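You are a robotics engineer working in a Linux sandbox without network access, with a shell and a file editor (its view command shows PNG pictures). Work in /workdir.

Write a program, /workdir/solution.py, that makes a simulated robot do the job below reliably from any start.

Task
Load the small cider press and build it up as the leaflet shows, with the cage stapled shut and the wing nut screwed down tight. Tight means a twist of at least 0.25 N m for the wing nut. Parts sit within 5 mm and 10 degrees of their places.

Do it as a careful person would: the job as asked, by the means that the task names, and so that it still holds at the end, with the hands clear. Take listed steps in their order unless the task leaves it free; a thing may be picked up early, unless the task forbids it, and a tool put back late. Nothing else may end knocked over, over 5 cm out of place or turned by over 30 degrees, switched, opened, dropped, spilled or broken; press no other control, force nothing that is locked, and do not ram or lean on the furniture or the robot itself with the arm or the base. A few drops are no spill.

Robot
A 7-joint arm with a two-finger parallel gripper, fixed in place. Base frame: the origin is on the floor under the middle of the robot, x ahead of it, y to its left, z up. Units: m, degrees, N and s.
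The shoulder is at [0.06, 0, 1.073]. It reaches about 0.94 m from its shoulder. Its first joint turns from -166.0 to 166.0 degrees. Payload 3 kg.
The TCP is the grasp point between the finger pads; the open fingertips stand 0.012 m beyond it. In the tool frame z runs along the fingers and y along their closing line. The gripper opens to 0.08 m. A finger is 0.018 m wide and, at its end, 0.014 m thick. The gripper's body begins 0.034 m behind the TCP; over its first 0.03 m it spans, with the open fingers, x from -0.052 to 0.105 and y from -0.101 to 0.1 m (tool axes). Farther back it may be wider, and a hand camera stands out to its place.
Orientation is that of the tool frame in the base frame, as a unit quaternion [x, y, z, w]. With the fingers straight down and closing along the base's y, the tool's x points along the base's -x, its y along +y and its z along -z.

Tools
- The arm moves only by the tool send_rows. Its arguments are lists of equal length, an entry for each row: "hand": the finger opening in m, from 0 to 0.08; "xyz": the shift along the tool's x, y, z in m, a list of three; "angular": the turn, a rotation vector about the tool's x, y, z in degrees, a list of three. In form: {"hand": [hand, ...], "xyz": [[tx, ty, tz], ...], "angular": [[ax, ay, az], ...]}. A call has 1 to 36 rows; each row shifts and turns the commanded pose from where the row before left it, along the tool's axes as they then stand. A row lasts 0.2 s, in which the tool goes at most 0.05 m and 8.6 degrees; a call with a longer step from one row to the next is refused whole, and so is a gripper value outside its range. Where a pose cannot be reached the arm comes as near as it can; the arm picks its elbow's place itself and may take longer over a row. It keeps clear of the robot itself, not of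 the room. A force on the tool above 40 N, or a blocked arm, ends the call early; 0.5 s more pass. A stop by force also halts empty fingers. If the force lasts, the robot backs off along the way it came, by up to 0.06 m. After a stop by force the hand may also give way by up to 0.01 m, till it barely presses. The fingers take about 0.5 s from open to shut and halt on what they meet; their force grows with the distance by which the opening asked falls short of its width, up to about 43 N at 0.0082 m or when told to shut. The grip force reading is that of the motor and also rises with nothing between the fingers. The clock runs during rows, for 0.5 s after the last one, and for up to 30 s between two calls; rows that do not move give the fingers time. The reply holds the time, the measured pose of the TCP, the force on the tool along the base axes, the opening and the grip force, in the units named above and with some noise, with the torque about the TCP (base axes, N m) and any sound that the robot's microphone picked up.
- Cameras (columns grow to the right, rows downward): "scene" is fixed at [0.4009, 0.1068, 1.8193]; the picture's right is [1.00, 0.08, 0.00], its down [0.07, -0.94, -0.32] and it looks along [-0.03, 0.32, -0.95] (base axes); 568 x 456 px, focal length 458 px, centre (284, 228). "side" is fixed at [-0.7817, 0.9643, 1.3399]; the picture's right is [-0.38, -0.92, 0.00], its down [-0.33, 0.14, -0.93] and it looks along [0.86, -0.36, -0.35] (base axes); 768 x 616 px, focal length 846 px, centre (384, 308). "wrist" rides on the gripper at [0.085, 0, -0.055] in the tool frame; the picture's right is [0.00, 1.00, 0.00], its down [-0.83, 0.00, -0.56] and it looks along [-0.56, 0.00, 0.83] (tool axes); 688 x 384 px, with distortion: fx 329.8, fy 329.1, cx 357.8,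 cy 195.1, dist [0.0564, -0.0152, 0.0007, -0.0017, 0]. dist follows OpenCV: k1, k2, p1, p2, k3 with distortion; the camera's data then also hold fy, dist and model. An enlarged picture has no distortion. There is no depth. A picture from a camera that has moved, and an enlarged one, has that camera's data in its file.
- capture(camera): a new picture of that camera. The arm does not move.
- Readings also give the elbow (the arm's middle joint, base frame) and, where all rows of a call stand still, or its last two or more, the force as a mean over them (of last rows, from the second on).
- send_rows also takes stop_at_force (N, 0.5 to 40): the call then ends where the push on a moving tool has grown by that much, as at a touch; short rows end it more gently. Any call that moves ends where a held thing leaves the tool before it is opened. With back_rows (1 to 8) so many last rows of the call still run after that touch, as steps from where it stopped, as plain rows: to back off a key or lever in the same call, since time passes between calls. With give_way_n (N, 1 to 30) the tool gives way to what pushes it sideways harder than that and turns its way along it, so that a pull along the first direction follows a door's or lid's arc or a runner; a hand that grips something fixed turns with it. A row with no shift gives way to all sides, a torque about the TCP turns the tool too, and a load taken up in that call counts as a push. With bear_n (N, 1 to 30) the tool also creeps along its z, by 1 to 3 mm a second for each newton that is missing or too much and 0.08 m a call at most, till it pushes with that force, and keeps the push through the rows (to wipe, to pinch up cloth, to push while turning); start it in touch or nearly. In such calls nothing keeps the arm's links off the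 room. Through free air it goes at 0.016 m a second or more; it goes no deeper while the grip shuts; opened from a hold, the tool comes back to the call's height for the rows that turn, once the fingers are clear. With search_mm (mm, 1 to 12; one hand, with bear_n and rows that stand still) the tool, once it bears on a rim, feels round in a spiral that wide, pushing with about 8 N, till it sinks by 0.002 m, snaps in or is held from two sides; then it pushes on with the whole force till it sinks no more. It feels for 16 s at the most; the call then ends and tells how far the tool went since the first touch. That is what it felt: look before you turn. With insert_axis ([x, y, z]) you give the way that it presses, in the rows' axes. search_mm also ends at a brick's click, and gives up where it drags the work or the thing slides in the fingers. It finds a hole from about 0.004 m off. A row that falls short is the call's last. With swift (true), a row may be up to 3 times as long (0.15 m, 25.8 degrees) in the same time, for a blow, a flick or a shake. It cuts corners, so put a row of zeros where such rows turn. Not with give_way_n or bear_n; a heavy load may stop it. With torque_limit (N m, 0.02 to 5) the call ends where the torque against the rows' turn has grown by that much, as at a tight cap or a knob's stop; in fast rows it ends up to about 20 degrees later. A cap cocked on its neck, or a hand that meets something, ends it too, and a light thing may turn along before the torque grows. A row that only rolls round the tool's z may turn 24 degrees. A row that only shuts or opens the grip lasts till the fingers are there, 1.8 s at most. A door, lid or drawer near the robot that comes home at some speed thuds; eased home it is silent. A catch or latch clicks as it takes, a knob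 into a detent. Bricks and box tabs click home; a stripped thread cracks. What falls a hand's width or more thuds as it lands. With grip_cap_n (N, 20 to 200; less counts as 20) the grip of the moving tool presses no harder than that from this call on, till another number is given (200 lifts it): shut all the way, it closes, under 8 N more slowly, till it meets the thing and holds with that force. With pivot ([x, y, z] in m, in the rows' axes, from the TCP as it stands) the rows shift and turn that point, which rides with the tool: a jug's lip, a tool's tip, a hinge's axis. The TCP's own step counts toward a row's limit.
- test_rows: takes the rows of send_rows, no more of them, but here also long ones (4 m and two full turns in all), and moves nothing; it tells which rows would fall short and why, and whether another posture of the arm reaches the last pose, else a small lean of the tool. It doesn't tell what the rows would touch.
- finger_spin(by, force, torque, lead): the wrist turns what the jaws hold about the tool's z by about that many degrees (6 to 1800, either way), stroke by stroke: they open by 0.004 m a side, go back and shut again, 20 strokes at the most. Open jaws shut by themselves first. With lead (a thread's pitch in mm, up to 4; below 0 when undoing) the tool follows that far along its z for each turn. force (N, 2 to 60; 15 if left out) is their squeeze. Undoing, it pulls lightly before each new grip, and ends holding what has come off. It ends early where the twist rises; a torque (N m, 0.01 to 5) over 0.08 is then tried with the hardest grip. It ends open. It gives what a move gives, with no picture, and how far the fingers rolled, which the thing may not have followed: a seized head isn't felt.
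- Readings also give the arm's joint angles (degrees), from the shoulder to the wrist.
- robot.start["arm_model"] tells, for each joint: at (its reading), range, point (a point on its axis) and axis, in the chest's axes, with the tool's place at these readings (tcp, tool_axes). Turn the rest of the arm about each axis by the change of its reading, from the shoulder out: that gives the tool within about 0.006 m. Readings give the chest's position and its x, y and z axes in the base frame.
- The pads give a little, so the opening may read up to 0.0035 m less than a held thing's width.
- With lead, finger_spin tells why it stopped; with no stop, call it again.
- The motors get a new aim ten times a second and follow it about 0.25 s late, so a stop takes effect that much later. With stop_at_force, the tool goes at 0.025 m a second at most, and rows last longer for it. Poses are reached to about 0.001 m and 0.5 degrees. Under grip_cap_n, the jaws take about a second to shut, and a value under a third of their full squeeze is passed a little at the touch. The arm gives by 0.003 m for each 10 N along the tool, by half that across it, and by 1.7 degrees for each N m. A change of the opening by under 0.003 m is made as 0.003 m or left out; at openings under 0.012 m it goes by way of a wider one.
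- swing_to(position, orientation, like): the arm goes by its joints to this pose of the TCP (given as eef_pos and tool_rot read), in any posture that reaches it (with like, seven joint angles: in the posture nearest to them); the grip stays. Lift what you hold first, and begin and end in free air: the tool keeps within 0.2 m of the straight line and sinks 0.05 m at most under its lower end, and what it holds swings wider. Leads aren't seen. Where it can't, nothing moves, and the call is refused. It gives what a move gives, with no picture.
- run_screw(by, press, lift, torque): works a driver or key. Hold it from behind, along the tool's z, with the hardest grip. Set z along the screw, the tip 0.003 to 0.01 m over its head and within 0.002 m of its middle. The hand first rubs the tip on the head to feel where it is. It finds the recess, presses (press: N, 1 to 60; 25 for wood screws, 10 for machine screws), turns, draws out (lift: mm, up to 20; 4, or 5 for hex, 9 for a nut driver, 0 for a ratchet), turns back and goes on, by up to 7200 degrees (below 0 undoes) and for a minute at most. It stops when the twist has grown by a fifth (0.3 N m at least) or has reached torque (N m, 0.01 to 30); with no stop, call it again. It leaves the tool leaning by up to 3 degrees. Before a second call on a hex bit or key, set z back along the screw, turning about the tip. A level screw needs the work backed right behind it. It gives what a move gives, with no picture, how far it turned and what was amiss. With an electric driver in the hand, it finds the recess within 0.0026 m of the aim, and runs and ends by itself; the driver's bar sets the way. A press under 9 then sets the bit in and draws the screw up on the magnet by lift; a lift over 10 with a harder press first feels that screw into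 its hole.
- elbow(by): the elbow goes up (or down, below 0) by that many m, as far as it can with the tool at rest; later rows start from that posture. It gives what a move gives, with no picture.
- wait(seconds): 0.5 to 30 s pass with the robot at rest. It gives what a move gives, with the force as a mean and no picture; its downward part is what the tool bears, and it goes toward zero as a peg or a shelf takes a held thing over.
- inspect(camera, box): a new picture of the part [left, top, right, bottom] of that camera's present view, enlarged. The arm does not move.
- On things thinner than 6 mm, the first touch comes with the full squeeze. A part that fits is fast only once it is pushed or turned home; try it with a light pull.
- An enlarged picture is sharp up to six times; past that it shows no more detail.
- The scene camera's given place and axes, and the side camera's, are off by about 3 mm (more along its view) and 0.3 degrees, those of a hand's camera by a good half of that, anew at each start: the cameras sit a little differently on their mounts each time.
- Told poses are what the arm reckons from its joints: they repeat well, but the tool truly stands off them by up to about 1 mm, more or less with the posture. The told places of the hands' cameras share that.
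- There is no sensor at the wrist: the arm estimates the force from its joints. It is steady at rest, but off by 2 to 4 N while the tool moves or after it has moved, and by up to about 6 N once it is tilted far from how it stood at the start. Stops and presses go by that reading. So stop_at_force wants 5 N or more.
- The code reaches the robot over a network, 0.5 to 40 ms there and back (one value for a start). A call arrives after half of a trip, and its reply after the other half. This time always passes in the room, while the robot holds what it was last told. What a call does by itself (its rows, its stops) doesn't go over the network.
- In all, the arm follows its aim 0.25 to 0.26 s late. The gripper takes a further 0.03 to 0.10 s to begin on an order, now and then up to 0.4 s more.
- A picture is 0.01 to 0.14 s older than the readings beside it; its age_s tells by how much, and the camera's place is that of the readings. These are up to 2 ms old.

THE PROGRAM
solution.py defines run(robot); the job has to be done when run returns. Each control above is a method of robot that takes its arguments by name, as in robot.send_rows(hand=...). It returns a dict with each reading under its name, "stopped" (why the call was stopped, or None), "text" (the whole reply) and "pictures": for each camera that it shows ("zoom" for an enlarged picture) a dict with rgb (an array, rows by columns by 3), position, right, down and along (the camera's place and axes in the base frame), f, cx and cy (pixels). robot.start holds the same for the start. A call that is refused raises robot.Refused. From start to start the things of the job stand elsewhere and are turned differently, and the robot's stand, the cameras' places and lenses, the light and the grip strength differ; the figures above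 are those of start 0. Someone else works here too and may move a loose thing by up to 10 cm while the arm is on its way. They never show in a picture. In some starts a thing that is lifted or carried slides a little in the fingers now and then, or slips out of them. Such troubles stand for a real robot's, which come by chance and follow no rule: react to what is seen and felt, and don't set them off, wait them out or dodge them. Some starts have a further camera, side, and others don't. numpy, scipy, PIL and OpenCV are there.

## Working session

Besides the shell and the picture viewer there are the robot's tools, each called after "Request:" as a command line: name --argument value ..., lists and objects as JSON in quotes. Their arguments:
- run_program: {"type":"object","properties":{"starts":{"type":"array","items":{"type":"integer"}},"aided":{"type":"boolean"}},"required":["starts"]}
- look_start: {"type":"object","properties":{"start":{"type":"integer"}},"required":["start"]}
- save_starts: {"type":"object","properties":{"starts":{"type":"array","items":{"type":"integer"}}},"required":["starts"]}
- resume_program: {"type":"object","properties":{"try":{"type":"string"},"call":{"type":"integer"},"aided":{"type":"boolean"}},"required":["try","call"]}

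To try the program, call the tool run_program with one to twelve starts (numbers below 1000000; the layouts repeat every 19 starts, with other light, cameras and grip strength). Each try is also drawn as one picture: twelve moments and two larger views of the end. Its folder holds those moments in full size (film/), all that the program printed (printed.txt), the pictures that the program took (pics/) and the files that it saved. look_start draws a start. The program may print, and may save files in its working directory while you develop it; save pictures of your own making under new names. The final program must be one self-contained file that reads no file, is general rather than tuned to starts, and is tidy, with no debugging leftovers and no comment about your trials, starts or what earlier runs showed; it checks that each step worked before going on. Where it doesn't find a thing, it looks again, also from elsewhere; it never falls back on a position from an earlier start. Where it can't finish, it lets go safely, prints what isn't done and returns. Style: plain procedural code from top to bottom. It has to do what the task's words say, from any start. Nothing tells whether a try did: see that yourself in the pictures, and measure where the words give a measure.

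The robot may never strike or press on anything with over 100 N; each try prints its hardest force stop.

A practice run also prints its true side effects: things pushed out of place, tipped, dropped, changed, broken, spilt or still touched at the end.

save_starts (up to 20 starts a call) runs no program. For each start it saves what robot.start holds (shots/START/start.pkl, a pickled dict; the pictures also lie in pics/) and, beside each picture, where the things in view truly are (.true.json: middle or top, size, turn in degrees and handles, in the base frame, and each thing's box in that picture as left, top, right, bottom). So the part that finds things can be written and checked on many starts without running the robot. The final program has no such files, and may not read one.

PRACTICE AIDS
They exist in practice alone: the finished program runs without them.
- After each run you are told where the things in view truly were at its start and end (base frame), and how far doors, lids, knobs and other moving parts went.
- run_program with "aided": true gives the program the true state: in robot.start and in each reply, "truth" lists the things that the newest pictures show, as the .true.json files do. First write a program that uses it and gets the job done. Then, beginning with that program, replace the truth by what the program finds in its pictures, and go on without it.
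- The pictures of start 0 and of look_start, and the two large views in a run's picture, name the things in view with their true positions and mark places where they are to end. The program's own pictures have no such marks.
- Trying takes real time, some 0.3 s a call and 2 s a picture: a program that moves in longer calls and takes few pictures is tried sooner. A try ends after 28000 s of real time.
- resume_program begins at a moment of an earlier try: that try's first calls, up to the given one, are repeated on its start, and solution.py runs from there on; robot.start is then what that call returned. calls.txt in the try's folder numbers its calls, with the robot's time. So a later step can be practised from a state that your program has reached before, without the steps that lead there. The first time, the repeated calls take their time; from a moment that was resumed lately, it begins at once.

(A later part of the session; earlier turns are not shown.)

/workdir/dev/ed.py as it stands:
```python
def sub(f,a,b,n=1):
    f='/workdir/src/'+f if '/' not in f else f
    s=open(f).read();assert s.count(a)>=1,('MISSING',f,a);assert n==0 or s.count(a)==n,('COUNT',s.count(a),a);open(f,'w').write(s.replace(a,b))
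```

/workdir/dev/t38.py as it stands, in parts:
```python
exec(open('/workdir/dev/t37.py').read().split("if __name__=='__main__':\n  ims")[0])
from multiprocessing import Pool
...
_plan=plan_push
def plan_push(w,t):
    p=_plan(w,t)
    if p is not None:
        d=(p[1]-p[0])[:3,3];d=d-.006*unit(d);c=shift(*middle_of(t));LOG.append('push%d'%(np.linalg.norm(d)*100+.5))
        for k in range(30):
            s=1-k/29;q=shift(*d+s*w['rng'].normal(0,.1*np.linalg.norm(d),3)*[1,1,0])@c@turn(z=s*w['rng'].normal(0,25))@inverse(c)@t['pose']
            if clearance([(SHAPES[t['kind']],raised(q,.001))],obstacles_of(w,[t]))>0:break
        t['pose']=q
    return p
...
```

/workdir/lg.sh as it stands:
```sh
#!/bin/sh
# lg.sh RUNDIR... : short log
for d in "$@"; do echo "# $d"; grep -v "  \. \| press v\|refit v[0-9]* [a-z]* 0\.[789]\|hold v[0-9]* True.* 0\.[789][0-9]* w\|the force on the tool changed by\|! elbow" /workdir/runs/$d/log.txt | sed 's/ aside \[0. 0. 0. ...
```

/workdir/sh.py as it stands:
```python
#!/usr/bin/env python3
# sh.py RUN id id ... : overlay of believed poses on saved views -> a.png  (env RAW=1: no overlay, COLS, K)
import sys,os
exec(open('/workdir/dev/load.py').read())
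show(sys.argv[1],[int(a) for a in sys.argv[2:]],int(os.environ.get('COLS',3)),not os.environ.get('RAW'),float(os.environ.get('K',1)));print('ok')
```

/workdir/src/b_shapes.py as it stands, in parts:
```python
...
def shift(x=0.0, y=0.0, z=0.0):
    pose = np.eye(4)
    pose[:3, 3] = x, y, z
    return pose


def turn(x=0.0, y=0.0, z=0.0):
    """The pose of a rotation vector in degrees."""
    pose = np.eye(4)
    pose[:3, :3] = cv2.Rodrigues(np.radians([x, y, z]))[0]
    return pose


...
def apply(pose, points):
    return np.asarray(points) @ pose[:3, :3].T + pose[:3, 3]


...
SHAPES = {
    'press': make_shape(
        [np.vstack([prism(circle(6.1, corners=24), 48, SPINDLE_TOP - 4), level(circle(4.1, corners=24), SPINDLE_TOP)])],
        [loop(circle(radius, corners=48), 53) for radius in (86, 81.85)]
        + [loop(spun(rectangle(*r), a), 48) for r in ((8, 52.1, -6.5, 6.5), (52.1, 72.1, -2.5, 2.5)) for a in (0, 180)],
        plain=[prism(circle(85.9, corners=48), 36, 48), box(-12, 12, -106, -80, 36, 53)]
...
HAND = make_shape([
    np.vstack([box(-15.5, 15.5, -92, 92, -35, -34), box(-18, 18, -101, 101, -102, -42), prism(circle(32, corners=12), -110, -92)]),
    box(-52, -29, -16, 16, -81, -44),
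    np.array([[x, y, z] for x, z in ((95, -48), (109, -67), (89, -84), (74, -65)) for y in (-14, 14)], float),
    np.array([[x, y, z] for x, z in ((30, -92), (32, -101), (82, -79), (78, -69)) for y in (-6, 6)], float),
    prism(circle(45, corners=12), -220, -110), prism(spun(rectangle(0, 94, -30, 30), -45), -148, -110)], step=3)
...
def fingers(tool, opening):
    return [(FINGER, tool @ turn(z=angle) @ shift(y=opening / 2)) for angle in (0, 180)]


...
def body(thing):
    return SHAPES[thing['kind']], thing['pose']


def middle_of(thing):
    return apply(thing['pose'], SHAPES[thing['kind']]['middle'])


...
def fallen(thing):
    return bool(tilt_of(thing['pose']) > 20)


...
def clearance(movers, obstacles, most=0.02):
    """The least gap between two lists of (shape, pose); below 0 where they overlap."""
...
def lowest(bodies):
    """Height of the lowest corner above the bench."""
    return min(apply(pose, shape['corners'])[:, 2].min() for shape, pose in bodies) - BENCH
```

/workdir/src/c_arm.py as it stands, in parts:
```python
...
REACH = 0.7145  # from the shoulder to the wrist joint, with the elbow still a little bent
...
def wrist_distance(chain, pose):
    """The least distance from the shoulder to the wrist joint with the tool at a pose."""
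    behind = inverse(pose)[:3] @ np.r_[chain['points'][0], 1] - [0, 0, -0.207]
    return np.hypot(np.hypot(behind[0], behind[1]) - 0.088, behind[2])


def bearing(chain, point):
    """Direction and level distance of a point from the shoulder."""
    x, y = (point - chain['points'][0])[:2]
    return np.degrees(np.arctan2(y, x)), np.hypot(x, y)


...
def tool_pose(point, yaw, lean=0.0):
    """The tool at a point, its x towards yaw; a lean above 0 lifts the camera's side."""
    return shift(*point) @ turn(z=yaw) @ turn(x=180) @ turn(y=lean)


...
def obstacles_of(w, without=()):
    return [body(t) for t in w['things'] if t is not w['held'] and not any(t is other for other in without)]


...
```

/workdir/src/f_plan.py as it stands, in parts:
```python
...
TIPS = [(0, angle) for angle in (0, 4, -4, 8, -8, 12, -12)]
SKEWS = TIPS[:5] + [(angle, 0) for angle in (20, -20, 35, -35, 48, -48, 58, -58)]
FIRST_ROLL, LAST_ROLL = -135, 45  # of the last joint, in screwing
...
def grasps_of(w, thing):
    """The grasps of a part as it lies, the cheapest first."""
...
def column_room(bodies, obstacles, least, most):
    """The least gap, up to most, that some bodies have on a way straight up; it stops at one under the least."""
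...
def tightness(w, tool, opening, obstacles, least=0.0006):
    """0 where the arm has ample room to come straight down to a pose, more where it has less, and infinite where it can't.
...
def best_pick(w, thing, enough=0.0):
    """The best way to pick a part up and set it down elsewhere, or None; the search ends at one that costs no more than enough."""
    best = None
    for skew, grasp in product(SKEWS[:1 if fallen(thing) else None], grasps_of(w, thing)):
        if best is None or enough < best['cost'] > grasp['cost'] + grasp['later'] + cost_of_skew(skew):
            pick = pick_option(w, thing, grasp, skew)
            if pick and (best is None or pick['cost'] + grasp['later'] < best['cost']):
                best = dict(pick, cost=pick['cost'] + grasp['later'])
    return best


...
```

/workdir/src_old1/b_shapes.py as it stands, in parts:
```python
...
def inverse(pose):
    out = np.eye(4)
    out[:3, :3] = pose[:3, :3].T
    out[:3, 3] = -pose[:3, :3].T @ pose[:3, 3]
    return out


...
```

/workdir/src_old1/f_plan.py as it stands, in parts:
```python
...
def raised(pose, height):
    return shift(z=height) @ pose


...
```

View /workdir/a.png

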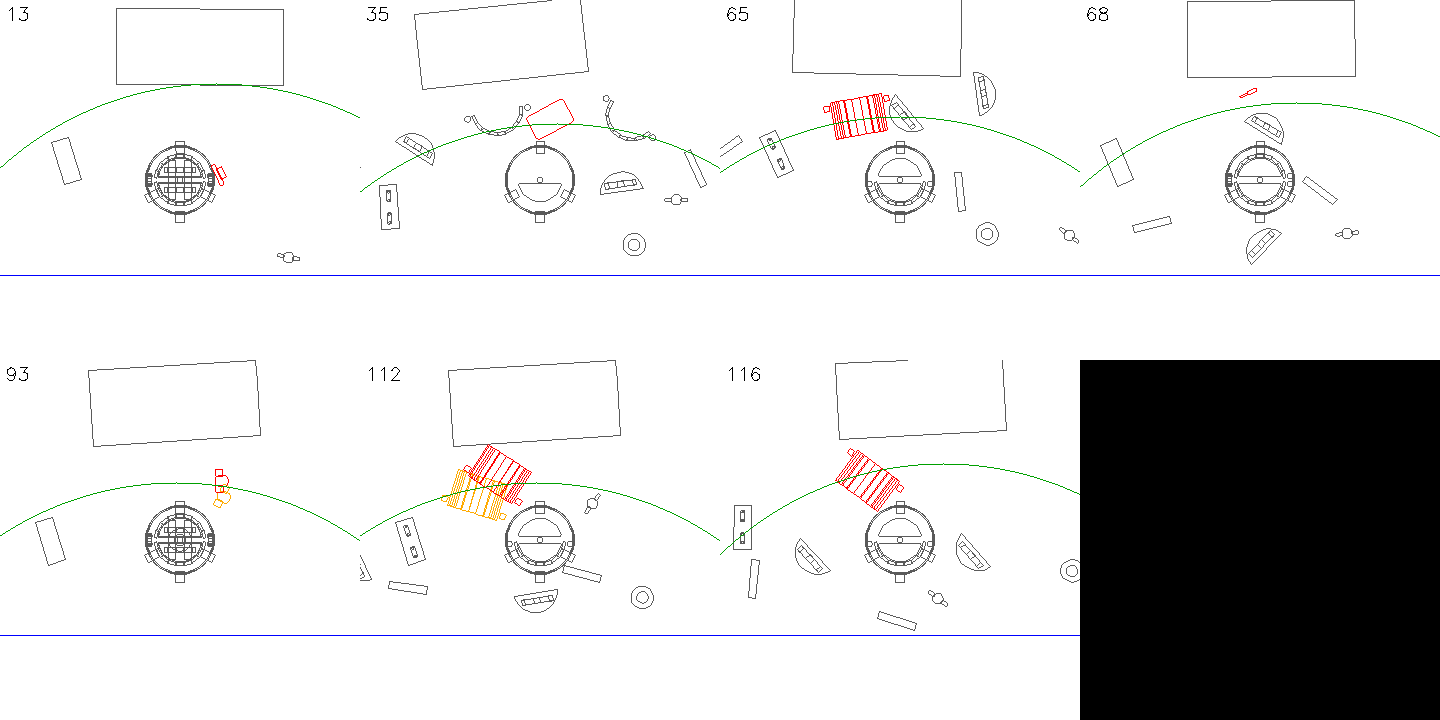

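```bash
cd /workdir && python3 - <<'E'
import sys; sys.path.insert(0,'/workdir/dev')
from ed import sub
s=open('/workdir/src/f_plan.py').read()
i=s.index('def plan_push')
s=s[:i]+'''def push_from(w, thing, heading, length, yaw, lean):
    """The cost, and the tool's first and last pose, for pushing a part along the bench with the shut fingers."""
    along, obstacles = turn(z=heading)[:3, 0], obstacles_of(w, [thing])
    tool = tool_pose(middle_of(thing), heading + yaw, lean)
    tool = shift(*-(SHAPES[thing['kind']]['radius'] + 0.04) * along) @ raised(tool, 0.003 - lowest(fingers(tool, 0)))
    for _ in range(8):
        tool = shift(*(clearance(fingers(tool, 0), [body(thing)]) - 0.006) * along) @ tool
    tools = [shift(*distance * along) @ tool for distance in np.linspace(0, length + 0.006, 4)]
    if wrist_distance(w['chain'], tool) > REACH or clearance([(HAND, shift(*0.012 * along) @ tool)], [body(thing)]) < 0.003:
        return np.inf, None
    cost = tightness(w, tool, 0, obstacles + [body(thing)])
    for later in tools[1:]:
        cost = max(cost, tightness(w, later, 0, obstacles)) if np.isfinite(cost) else cost
    return cost + abs(lean) / 40 + (yaw % 180 > 0), (tool, tools[-1])


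def plan_push(w, thing):
    """How to push a part that is hemmed in, or too far off, into the open: the tool's first and last pose, or None."""
    shape, obstacles, middle = SHAPES[thing['kind']], obstacles_of(w, [thing]), middle_of(thing)
    least, ends = clearance([(shape, raised(thing['pose'], 0.002))], obstacles, 0.004) - 0.001, []
    for heading in range(0, 360, 15):
        for steps in range(1, 17):
            way = 0.01 * steps * turn(z=heading)[:3, 0]
            part, inside = [(shape, shift(*way) @ raised(thing['pose'], 0.002))], apply(inverse(w['press']['pose']), middle + way)[1] + w['edge']
            if inside < shape['radius'] + 0.02 or clearance(part, obstacles, 0.004) < least:
                break
            if steps % 4 == 0:
                crowding, far = 0.12 - column_room(part, obstacles, 0, 0.12), max(0, bearing(w['chain'], middle + way)[1] - 0.68)
                ends.append((crowding / 0.015 + far / 0.01 + steps / 8, heading, 0.01 * steps))
    best = np.inf, None
    for (cost, heading, length), yaw, lean in product(sorted(ends), range(0, 360, 30), (0, 20, 40, 55, -20, -40)):
        if cost + abs(lean) / 40 + (yaw % 180 > 0) + 0.5 < best[0]:
            more, tools = push_from(w, thing, heading, length, yaw, lean)
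            best = min(best, (cost + more, tools), key=lambda b: b[0])
    return best[1]
'''
open('/workdir/src/f_plan.py','w').write(s)
sub('f_plan.py','''    for skew, grasp in product(SKEWS[:1 if fallen(thing) else None], grasps_of(w, thing)):''','''    for skew, grasp in product(TURNS[:5] if fallen(thing) else TIPS[:5] + TURNS[1:], grasps_of(w, thing)):''')
sub('f_plan.py','''SKEWS = TIPS[:5] + [(angle, 0) for angle in (20, -20, 35, -35, 48, -48, 58, -58)]''','''TURNS = [(angle, 0) for angle in (0, 20, -20, 35, -35, 48, -48, 58, -58)]''')
E
export OMP_NUM_THREADS=1 OPENBLAS_NUM_THREADS=1; time python3 dev/t38.py 13 35 65 68 93 110 112 116
```

```text
ok 4 of 8 steps [0 0 2 1 0 0 1]
ok   13 plate [ 1. -0. -0.] at [100.  16.] r 0.57 mv in 3s
FAIL 35 bundle [ 0. -1. -0.] at [ 26. 152.] r 0.81 ERR 13s
FAIL 65 cage [ 0. -1. -0.] at [-103.  159.] r 0.81 ERR 30s
FAIL 68 staple [ 0.  1. -0.] at [-29. 217.] r 0.83 ERR 28s
ok   93 nut [0.  0.7 0.7] at [106. 109.] r 0.77 mv in 2s
ok   110 board [0.  0.7 0.7] at [118.  36.] r 0.55 push4 push8 push8 mv mv in 33s
ok   112 cage [ 0. -1. -0.] at [-156.  112.] r 0.78 push4 mv in 12s
FAIL 116 cage [ 0. -1. -0.] at [-81. 148.] r 0.78 ERR 21s
real	1m13.688s
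user	2m19.101s
sys	0m0.199s
```

```bash
cd /workdir && export OMP_NUM_THREADS=1 OPENBLAS_NUM_THREADS=1 && W=130 ./lg.sh 049_start20 | sed -n '/^334/,$p' | grep -v "found v[0-9]* \[\]" | head -24; COLS=3 python3 sh.py 049_start20 65 66 67 73 74 75
```

```text
334 LAB drop block row 26 of 31 from press 19 height 196
336 travel failed [ 57.   17.1  -9.9 114.6   2.5  50.3   0.9] [  2.3   0.1 -34.7] [ 0.3  0.1 -0. ]
337 == look round ['block']
340 refit v66 block 0 [0. 0. 0.] [ 0. -0. -0.]
342 refit v67 block 0.6 [ 2.3  7.7 -0. ] [-0.  -0.  -6.7]
342 found v67 [('block', [0.444, 0.415, 0.888], -52, np.False_)]
342 == pick block [0.444, 0.415, 0.888] at [ 0. 38. 20.] lean 0 cost 0.8
345 refit v68 block 0.56 [  1.7 -10.2   0. ] [0.  0.  0.4]
346 == look round ['block']
349 refit v69 block 0.51 [-0.7 -1.3  0. ] [-0.  -0.  -0.6]
353 refit v71 block 0.54 [ 6.  -4.2  0. ] [0.  0.  4.3]
379 refit v73 block 0 [0. 0. 0.] [ 0. -0. -0.]
381 refit v74 block 0 [0. 0. 0.] [ 0. -0. -0.]
383 refit v75 block 0 [0. 0. 0.] [ 0. -0. -0.]
385 refit v76 block 0 [0. 0. 0.] [ 0. -0. -0.]
387 refit v77 block 0 [0. 0. 0.] [ 0. -0. -0.]
389 refit v78 block 0 [0. 0. 0.] [ 0. -0. -0.]
393 refit v79 block 0 [0. 0. 0.] [ 0. -0. -0.]
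395 refit v80 block 0 [0. 0. 0.] [ 0. -0. -0.]
397 refit v81 block 0 [0. 0. 0.] [ 0. -0. -0.]
422 refit v83 block 0.48 [ 1.8  0.  -0. ] [0.  0.  2.6]
424 refit v84 block 0 [0. 0. 0.] [ 0. -0. -0.]
426 refit v85 block 0.56 [-6.8  0.7  0. ] [-0. -0. -7.]
428 refit v86 block 0 [0. 0. 0.] [ 0. -0. -0.]
ok
```

View /workdir/a.png

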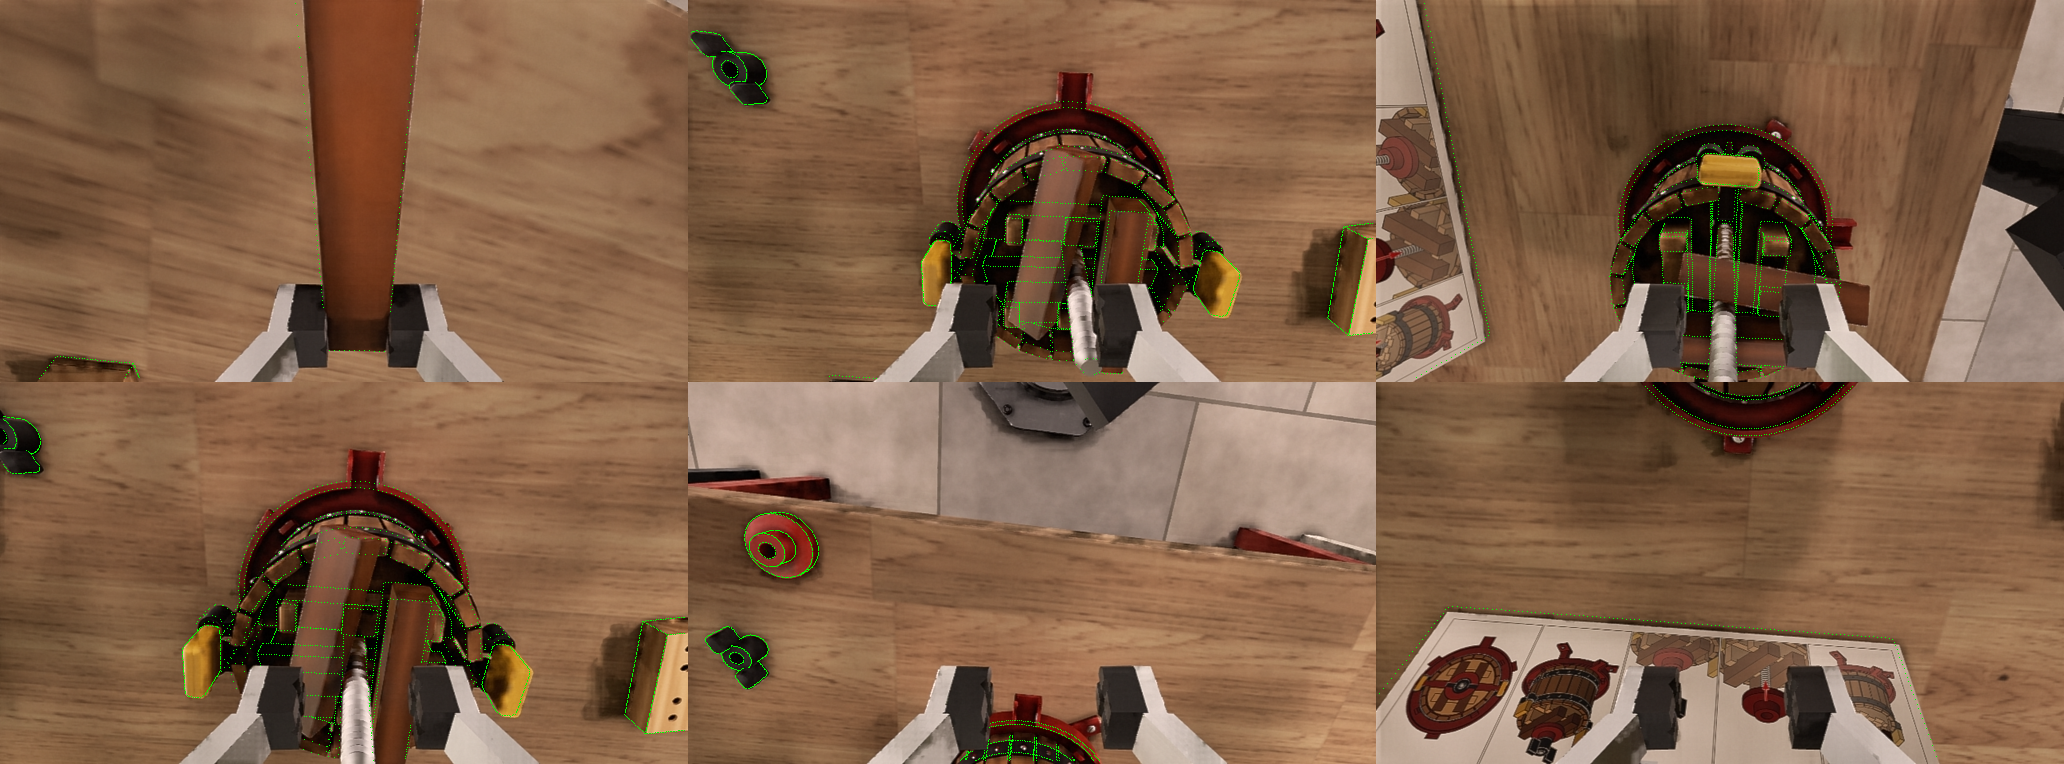

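```bash
cd /workdir && sed -n 80,209p src/d_vision.py
```

```text
# ---------------------------------------------------------------- fitting shapes to edges

def hidden(points, eye, shape, pose):
    """Which points a shape hides from the eye."""
    back = inverse(pose)
    points, eye = apply(back, points), apply(back, eye)
    rays = unit(eye - points)
    near = np.linalg.norm(np.cross(shape['middle'] - points, rays), axis=1) < shape['radius']
    out = np.zeros(len(points), bool)
    if near.any():
        slope = rays[near] @ shape['planes'][:, :3].T
        slope[np.abs(slope) < 1e-9] = 1e-9
        meet = -(points[near] @ shape['planes'][:, :3].T + shape['planes'][:, 3] + 1e-4) / slope
        enter = np.maximum.reduceat(np.where(slope < 0, meet, 0), shape['first'], axis=1)
        leave = np.minimum.reduceat(np.where(slope > 0, meet, 9), shape['first'], axis=1)
        out[near] = (np.maximum(enter, 0) < np.minimum(leave, np.linalg.norm(eye - points[near], axis=1)[:, None])).any(1)
    return out


def seen_edges(view, shape, pose, others=(), most=700):
    """The edge samples of a shape that a view shows: points, pixels, normals in the picture, and which lie on an outline."""
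    eye = view['pose'][:3, 3]
    rays = unit(apply(inverse(pose), eye) - shape['points'])
    left, right = (shape['left'] * rays).sum(1) > 0, (shape['right'] * rays).sum(1) > 0
    index = np.flatnonzero(((left ^ right) | (shape['sharp'] & left)) & (np.abs((shape['along'] * rays).sum(1)) < 0.9))
    index = index[in_picture(view, project(view, apply(pose, shape['points'][index])))]
    index = index[::1 + len(index) // most]
    for other, other_pose in [(shape, pose), *others]:
        index = index[~hidden(apply(pose, shape['points'][index]), eye, other, other_pose)]
    points = apply(pose, shape['points'][index])
    pixels = project(view, points)
    along = unit(project(view, points + 1e-4 * shape['along'][index] @ pose[:3, :3].T) - pixels)
    return points, pixels, along[:, ::-1] * [-1, 1], (left ^ right)[index]


def nearest_edges(view, pixels, normals, spread):
    """Along each normal, the offset to the picture's nearest strong edge, and its strength from 0 to 1."""
    offsets = np.arange(-2.5 * spread - 1, 2.5 * spread + 1.01, 0.5)
    profile = 0
    for aside in (-1.5, 0, 1.5):
        places = (pixels + aside * normals[:, ::-1] * [-1, 1] - 0.5)[:, None] + offsets[:, None] * normals[:, None]
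        profile = profile + cv2.remap(view['log'], places.astype(np.float32), None, cv2.INTER_LINEAR, borderMode=cv2.BORDER_REPLICATE) / 3
    slope = np.linalg.norm(profile[:, 2:] - profile[:, :-2], axis=2)
    before, here, after = slope[:, :-2], slope[:, 1:-1], slope[:, 2:]
    offsets = offsets[2:-2] + 0.25 * (before - after) / np.minimum(before - 2 * here + after, -1e-6)
    peaks = here * ((here >= before) & (here > after))
    best = np.arange(len(pixels)), (peaks ** 2 / (peaks ** 2 + 0.15 ** 2) * np.exp(-0.5 * (offsets / spread) ** 2)).argmax(1)
    return offsets[best] * (peaks[best] > 0), peaks[best] ** 2 / (peaks[best] ** 2 + 0.06 ** 2)


def pixels_per_mm(view, point):
    return view['f'] * MM / np.linalg.norm(point - view['pose'][:3, 3])


def edge_terms(view, shape, pose, others, spread):
    """Edge points, the pixels that each goes along its normal per m that it moves, its offset and its weight."""
    points, pixels, normals, _ = seen_edges(view, shape, pose, others)
    if not len(points):
        return points, points, np.zeros(0), np.zeros(0)
    spread = max(1.3, spread * pixels_per_mm(view, points.mean(0)))
    offsets, strength = nearest_edges(view, pixels, normals, spread)
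    local = apply(inverse(view['pose']), points)
    slopes = np.c_[normals, -(normals * local[:, :2]).sum(1) / local[:, 2]] * view['f'] / local[:, 2:]
    return points, slopes @ view['pose'][:3, :3].T, offsets, strength / (1 + (2 * offsets / spread) ** 2)


def motion_terms(points, slopes, frame):
    """Pixels per mm of shift and per degree of turn about the axes of a frame."""
    axes = frame[:3, :3]
    return np.c_[slopes @ axes * MM, np.radians(np.cross(points - frame[:3, 3], slopes) @ axes)]


def nudge(change):
    return shift(*(change[:3] * MM)) @ turn(*change[3:])


ON_BENCH = np.array([30, 30, 0.01, 0.01, 0.01, 30])
SPREADS = (3, 2, 1.5, 1, 0.7, 0.5, 0.5)


def fit_motion(view, bodies, frame, freedom, others=(), spreads=SPREADS):
    """The motion that lays some bodies together on to the edges of a picture.

    The freedom tells how far they may shift (mm) and turn (degrees) along the
    axes of the frame, and the spreads how far (mm) edges are sought in each round.
    """
    motion, total, stiffness = np.eye(4), np.zeros(6), 4 / np.asarray(freedom, float) ** 2
    for spread in spreads:
        matrix, vector = np.diag(stiffness), -stiffness * total
        moved = [(shape, motion @ pose) for shape, pose in bodies]
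        for i, (shape, pose) in enumerate(moved):
            points, slopes, offsets, weights = edge_terms(view, shape, pose, [*moved[:i], *moved[i + 1:], *others, *view['hand']], spread)
            terms = motion_terms(points, slopes, motion @ frame)
            matrix, vector = matrix + terms.T @ (terms * weights[:, None]), vector + terms.T @ (weights * offsets)
        change = np.linalg.solve(matrix, vector) * (1.3 if spread > 1 else 1)
        motion, total = motion @ frame @ nudge(change) @ inverse(frame), total + change
    return motion


def fit(view, shape, pose, others=(), freedom=None, spreads=SPREADS):
    """The pose near a given one at which a shape lies on the edges of a picture."""
    if freedom is None:
        freedom = ON_BENCH + np.array([0, 0, 0.2, 2, 2, 0]) * (shape is SHAPES['nut'] and tilt_of(pose) > 20)
    return fit_motion(view, [(shape, pose)], shift(*apply(pose, shape['middle'])), freedom, others, spreads) @ pose


def edge_support(view, shape, pose, others=()):
    """From 0 to 1, how well a picture bears out a shape's outlines at a pose."""
    points, pixels, normals, outline = seen_edges(view, shape, pose, [*others, *view['hand']])
    if not outline.any():
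        return 0.0
    tolerance = max(1.3, 0.6 * pixels_per_mm(view, points.mean(0)))
    offsets, strength = nearest_edges(view, pixels[outline], normals[outline], 1.5 * tolerance)
    return float((strength * np.exp(-0.5 * (offsets / tolerance) ** 2)).sum() / max(outline.sum(), 40))


def calibrate(views, press):
    """Fit the error of a camera's mount together with the place of the press. Returns both."""
    error, total = np.eye(4), np.zeros(12)
    stiffness = 10 / np.array([2, 2, 2, 0.2, 0.2, 0.2, *ON_BENCH]) ** 2
    for spread in (6, 5, 4, 3, 3, 2, 2, 1.5, 1.5, 1, 1, 1, 0.7, 0.7):
        matrix, vector = np.diag(stiffness), -stiffness * total
        for view in views:
            view['pose'] = view['told'] @ error
            points, slopes, offsets, weights = edge_terms(view, SHAPES['press'], press, view['hand'], spread)
            terms = np.c_[-motion_terms(points, slopes, view['pose']), motion_terms(points, slopes, press)]
            matrix, vector = matrix + terms.T @ (terms * weights[:, None]), vector + terms.T @ (weights * offsets)
        change = np.linalg.solve(matrix, vector)
        error, press, total = error @ nudge(change[:6]), press @ nudge(change[6:]), total + change
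    return error, press
```

```bash
cd /workdir && wc -l src/*.py && cat mk.sh
```

```text
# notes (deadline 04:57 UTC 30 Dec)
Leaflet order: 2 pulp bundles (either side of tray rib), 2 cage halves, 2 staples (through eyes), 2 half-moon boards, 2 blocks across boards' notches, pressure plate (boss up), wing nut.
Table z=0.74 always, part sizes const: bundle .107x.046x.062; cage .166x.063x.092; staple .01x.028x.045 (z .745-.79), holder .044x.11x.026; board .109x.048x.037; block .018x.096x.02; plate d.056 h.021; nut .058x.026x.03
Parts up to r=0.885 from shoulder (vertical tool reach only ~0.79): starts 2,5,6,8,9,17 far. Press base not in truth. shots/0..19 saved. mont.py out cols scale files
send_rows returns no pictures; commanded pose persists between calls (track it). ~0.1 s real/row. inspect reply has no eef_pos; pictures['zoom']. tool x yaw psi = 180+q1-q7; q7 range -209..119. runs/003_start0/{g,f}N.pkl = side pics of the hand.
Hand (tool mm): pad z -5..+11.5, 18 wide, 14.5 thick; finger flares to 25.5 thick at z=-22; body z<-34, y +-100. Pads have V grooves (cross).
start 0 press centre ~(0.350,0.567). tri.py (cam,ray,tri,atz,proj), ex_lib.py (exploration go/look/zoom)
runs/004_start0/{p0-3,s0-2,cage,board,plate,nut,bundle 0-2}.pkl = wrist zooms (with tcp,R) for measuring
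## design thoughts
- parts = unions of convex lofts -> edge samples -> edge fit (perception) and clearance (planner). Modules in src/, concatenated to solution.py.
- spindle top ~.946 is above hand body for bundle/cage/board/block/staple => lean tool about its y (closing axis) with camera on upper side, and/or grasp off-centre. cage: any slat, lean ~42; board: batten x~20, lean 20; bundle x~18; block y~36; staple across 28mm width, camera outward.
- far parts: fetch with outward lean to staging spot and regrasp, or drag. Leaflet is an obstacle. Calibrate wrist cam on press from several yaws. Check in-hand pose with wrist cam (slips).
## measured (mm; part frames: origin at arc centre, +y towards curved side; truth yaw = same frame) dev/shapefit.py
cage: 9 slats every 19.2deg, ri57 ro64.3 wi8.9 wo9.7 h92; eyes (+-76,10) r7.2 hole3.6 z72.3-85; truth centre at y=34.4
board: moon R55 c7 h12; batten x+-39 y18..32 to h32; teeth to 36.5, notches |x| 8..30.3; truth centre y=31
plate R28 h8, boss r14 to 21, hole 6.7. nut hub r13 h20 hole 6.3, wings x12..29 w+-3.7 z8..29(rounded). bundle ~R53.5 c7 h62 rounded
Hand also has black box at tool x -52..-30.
press (frame: rib along x, spout at -y; start0 = (353.2,566.1) yaw -45.1): R86 Ri82.3 rim top 52, floor ~40, bottom 36; spindle r6 top ~201 (tip r4, chamfer 4); rib w6.4 r8..52.5, thin rib w2.3 to 72; lugs at 45deg r67.5-76.6 +-6 (sloped tops); spout +-9 to y=-106
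stack (above table): bundle top 102, cage top 132, eyes 112-125, staple head 125-149, board plate 114, notch floor 134, block top 154, plate top 175, nut 175-205
bundle design R54 c8. staple: head 10x28x24, legs r2.4 at y+-10, 21 long pointed; grip width reads 0.028
leaflet: bottom edge 418 long, top 135 back, 270 high; yaw differs from press by some degrees
hand tool mm: body x+-18 z-34..-102 (hull maybe +-31 at -93); box x-52..-30 y+-16 z-81..-45; camera cube centre(92,0,-66) lowest(95,-49); link7 r44 z<-110, knob towards (+x,-y)
plan: cage approaches sideways low (bottom 14 above floor), overshoot 2mm inward to push bundle in. Board play +-1.5, block +-2. carry low, straight over the table.
src/a_head,b_shapes written; dev/load.py execs src/* and gives truth(s), start(s), from_truth
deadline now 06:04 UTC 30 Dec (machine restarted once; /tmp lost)
    19 src/a_head.py
   249 src/b_shapes.py
   373 src/c_arm.py
   209 src/d_vision.py
   193 src/e_find.py
   443 src/f_plan.py
   212 src/g_look.py
   292 src/h_handle.py
   100 src/i_run.py
  2090 total
#!/bin/sh
# mk.sh [extra dev files]: solution.py = src + trace + extras ; mk.sh final: src only
cd /workdir
if [ "$1" = final ]; then cat src/*.py > solution.py; else cat src/*.py dev/trace.py "$@" > solution.py; fi
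python3 -m py_compile solution.py && wc -l solution.py
```

```bash
cd /workdir && cat src/a_head.py src/i_run.py
```

```text
"""Load a small cider press and build it up as its leaflet shows.

Every thing is modelled as a few convex solids. Their edges are fitted to the
pictures to find the parts, on the bench, in the hand and in the press, and the
same solids give the clearances from which grasps and ways are chosen.
Shapes are written in mm; everything else is in m, N and degrees.
"""
from itertools import product

import cv2
import numpy as np
from numpy.linalg import inv as inverse
from scipy.sparse.csgraph import dijkstra
from scipy.spatial import ConvexHull
from scipy.spatial.transform import Rotation

MM = 0.001
BENCH = 0.74



# ---------------------------------------------------------------- the job

def shift_part(w, pick, spot=None):
    """Pick a part up and put it into the press, or at a spot on the bench if one is given or the press won't take it."""
    thing, origin = pick['thing'], pick['thing']['pose']
    if not pick_up(w, pick) or (spot is None and put_in_press(w)):
        return
    thing['moves'] = thing.get('moves', 0) + 1
    if spot is not None and put_on_bench(w, spot):
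        return
    spot = spot_on_bench(w, thing, present_grasp(w)) if on_bench(w, thing) or thing['kind'] != 'staple' else None
    require(put_on_bench(w, origin if spot is None else spot), f"a {thing['kind']} cannot be set down")


def move_aside(w, thing, most=np.inf):
    """Move a part to where it is better taken from, if there is a pick that costs no more than most. Returns whether there is."""
    for _ in range(4):
        pick = best_pick(w, thing, 1.5)
        if not pick or pick['cost'] > most:
            break
        spot = spot_on_bench(w, thing, pick['grasp'])
        if spot is not None:
            shift_part(w, pick, spot)
            return True
        pick['grasp']['cost'] += 2
    return False


def next_step(w, kind):
    """Do one thing towards putting a part of this kind into the press."""
    for thing in loose(w, ORDER[3:]) if kind in ORDER[:2] else []:
        near = np.linalg.norm((middle_of(thing) - w['press']['pose'][:3, 3])[:2]) < 0.33
        if near and not best_pick(built_up_to(w, thing['kind']), thing, 8) and move_aside(w, thing):
            return
    things, places = loose(w, [kind]), free_places(w, kind)
    if kind == 'nut' and np.linalg.norm(middle_of(things[0]) - apply(places[0], SHAPES['nut']['middle'])) < 0.012:
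        screw_down(w, things[0])
        return
    pick = plan_direct(w, things, places, TIPS if kind == 'staple' else TIPS[:1])
    if pick and kind != 'staple' and pick['cost'] > 3 and not pick['thing'].get('moves'):
        needless = pick['cost'] - best_placings(w, pick['thing'], places)[0][0]
        if needless > 2.5 and move_aside(w, pick['thing'], needless - 2):
            return
    if pick:
        shift_part(w, pick)
    else:
        things.sort(key=lambda thing: thing.get('moves', 0))
        things_out = [thing for thing in things if kind != 'staple' or fallen(thing)]
        if not any(move_aside(w, thing) for thing in things_out) and not any(push_out(w, thing) for thing in things_out):
            w['doubts'] += 1
            require(w['doubts'] < 4, f'no {kind} can be reached')
            for thing in things:
                thing['lost'] = True


def build(w):
    for kind in ORDER:
        for _ in range(20):
            if missing_kinds(w) or any(thing.get('lost') for thing in w['things']):
                look_round(w)
            if not free_places(w, kind):
                break
            next_step(w, kind)
        require(not free_places(w, kind), f'a {kind} is not in its place')


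def new_world(robot):
    start = robot.start
    w = dict(robot=robot, chain=arm_chain(start), lens=start['pictures'], things=[], grasps={}, held=None, opening=0.08, doubts=0, dropped=False,
             mount_error=dict(scene=np.eye(4), wrist=np.eye(4)))
    read_arm(w, start)
    w.update(aim=w['tool'], mount=inverse(w['tool']) @ camera_pose(start['pictures']['wrist']))
    return w


def stand_clear(w):
    """Set down what the hand may still hold, and take the hand up."""
    if holding(w):
        spot = spot_on_bench(w, w['held'], present_grasp(w))
        if spot is None or not put_on_bench(w, spot):
            move(w, [raised(w['aim'], BENCH - w['aim'][2, 3])], 0.005, stop_at_force=8)
            if holding(w):
                let_go(w)
    elif w['opening'] == 0:
        set_fingers(w, release_opening(w['width']))
    rise(w, max(0.01, BENCH + 0.3 - w['aim'][2, 3]))


def run(robot):
    w = new_world(robot)
    try:
        survey(w)
        build(w)
        print('The press is built up and the wing nut is tight.')
    except (RuntimeError, robot.Refused) as trouble:
        left = [kind for kind in ORDER if sum(thing['kind'] == kind and bool(thing.get('placed')) for thing in w['things']) < COUNTS[kind]]
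        print(f"Not done: {trouble}. Still to be fitted: {', '.join(left)}.")
    stand_clear(w)
```

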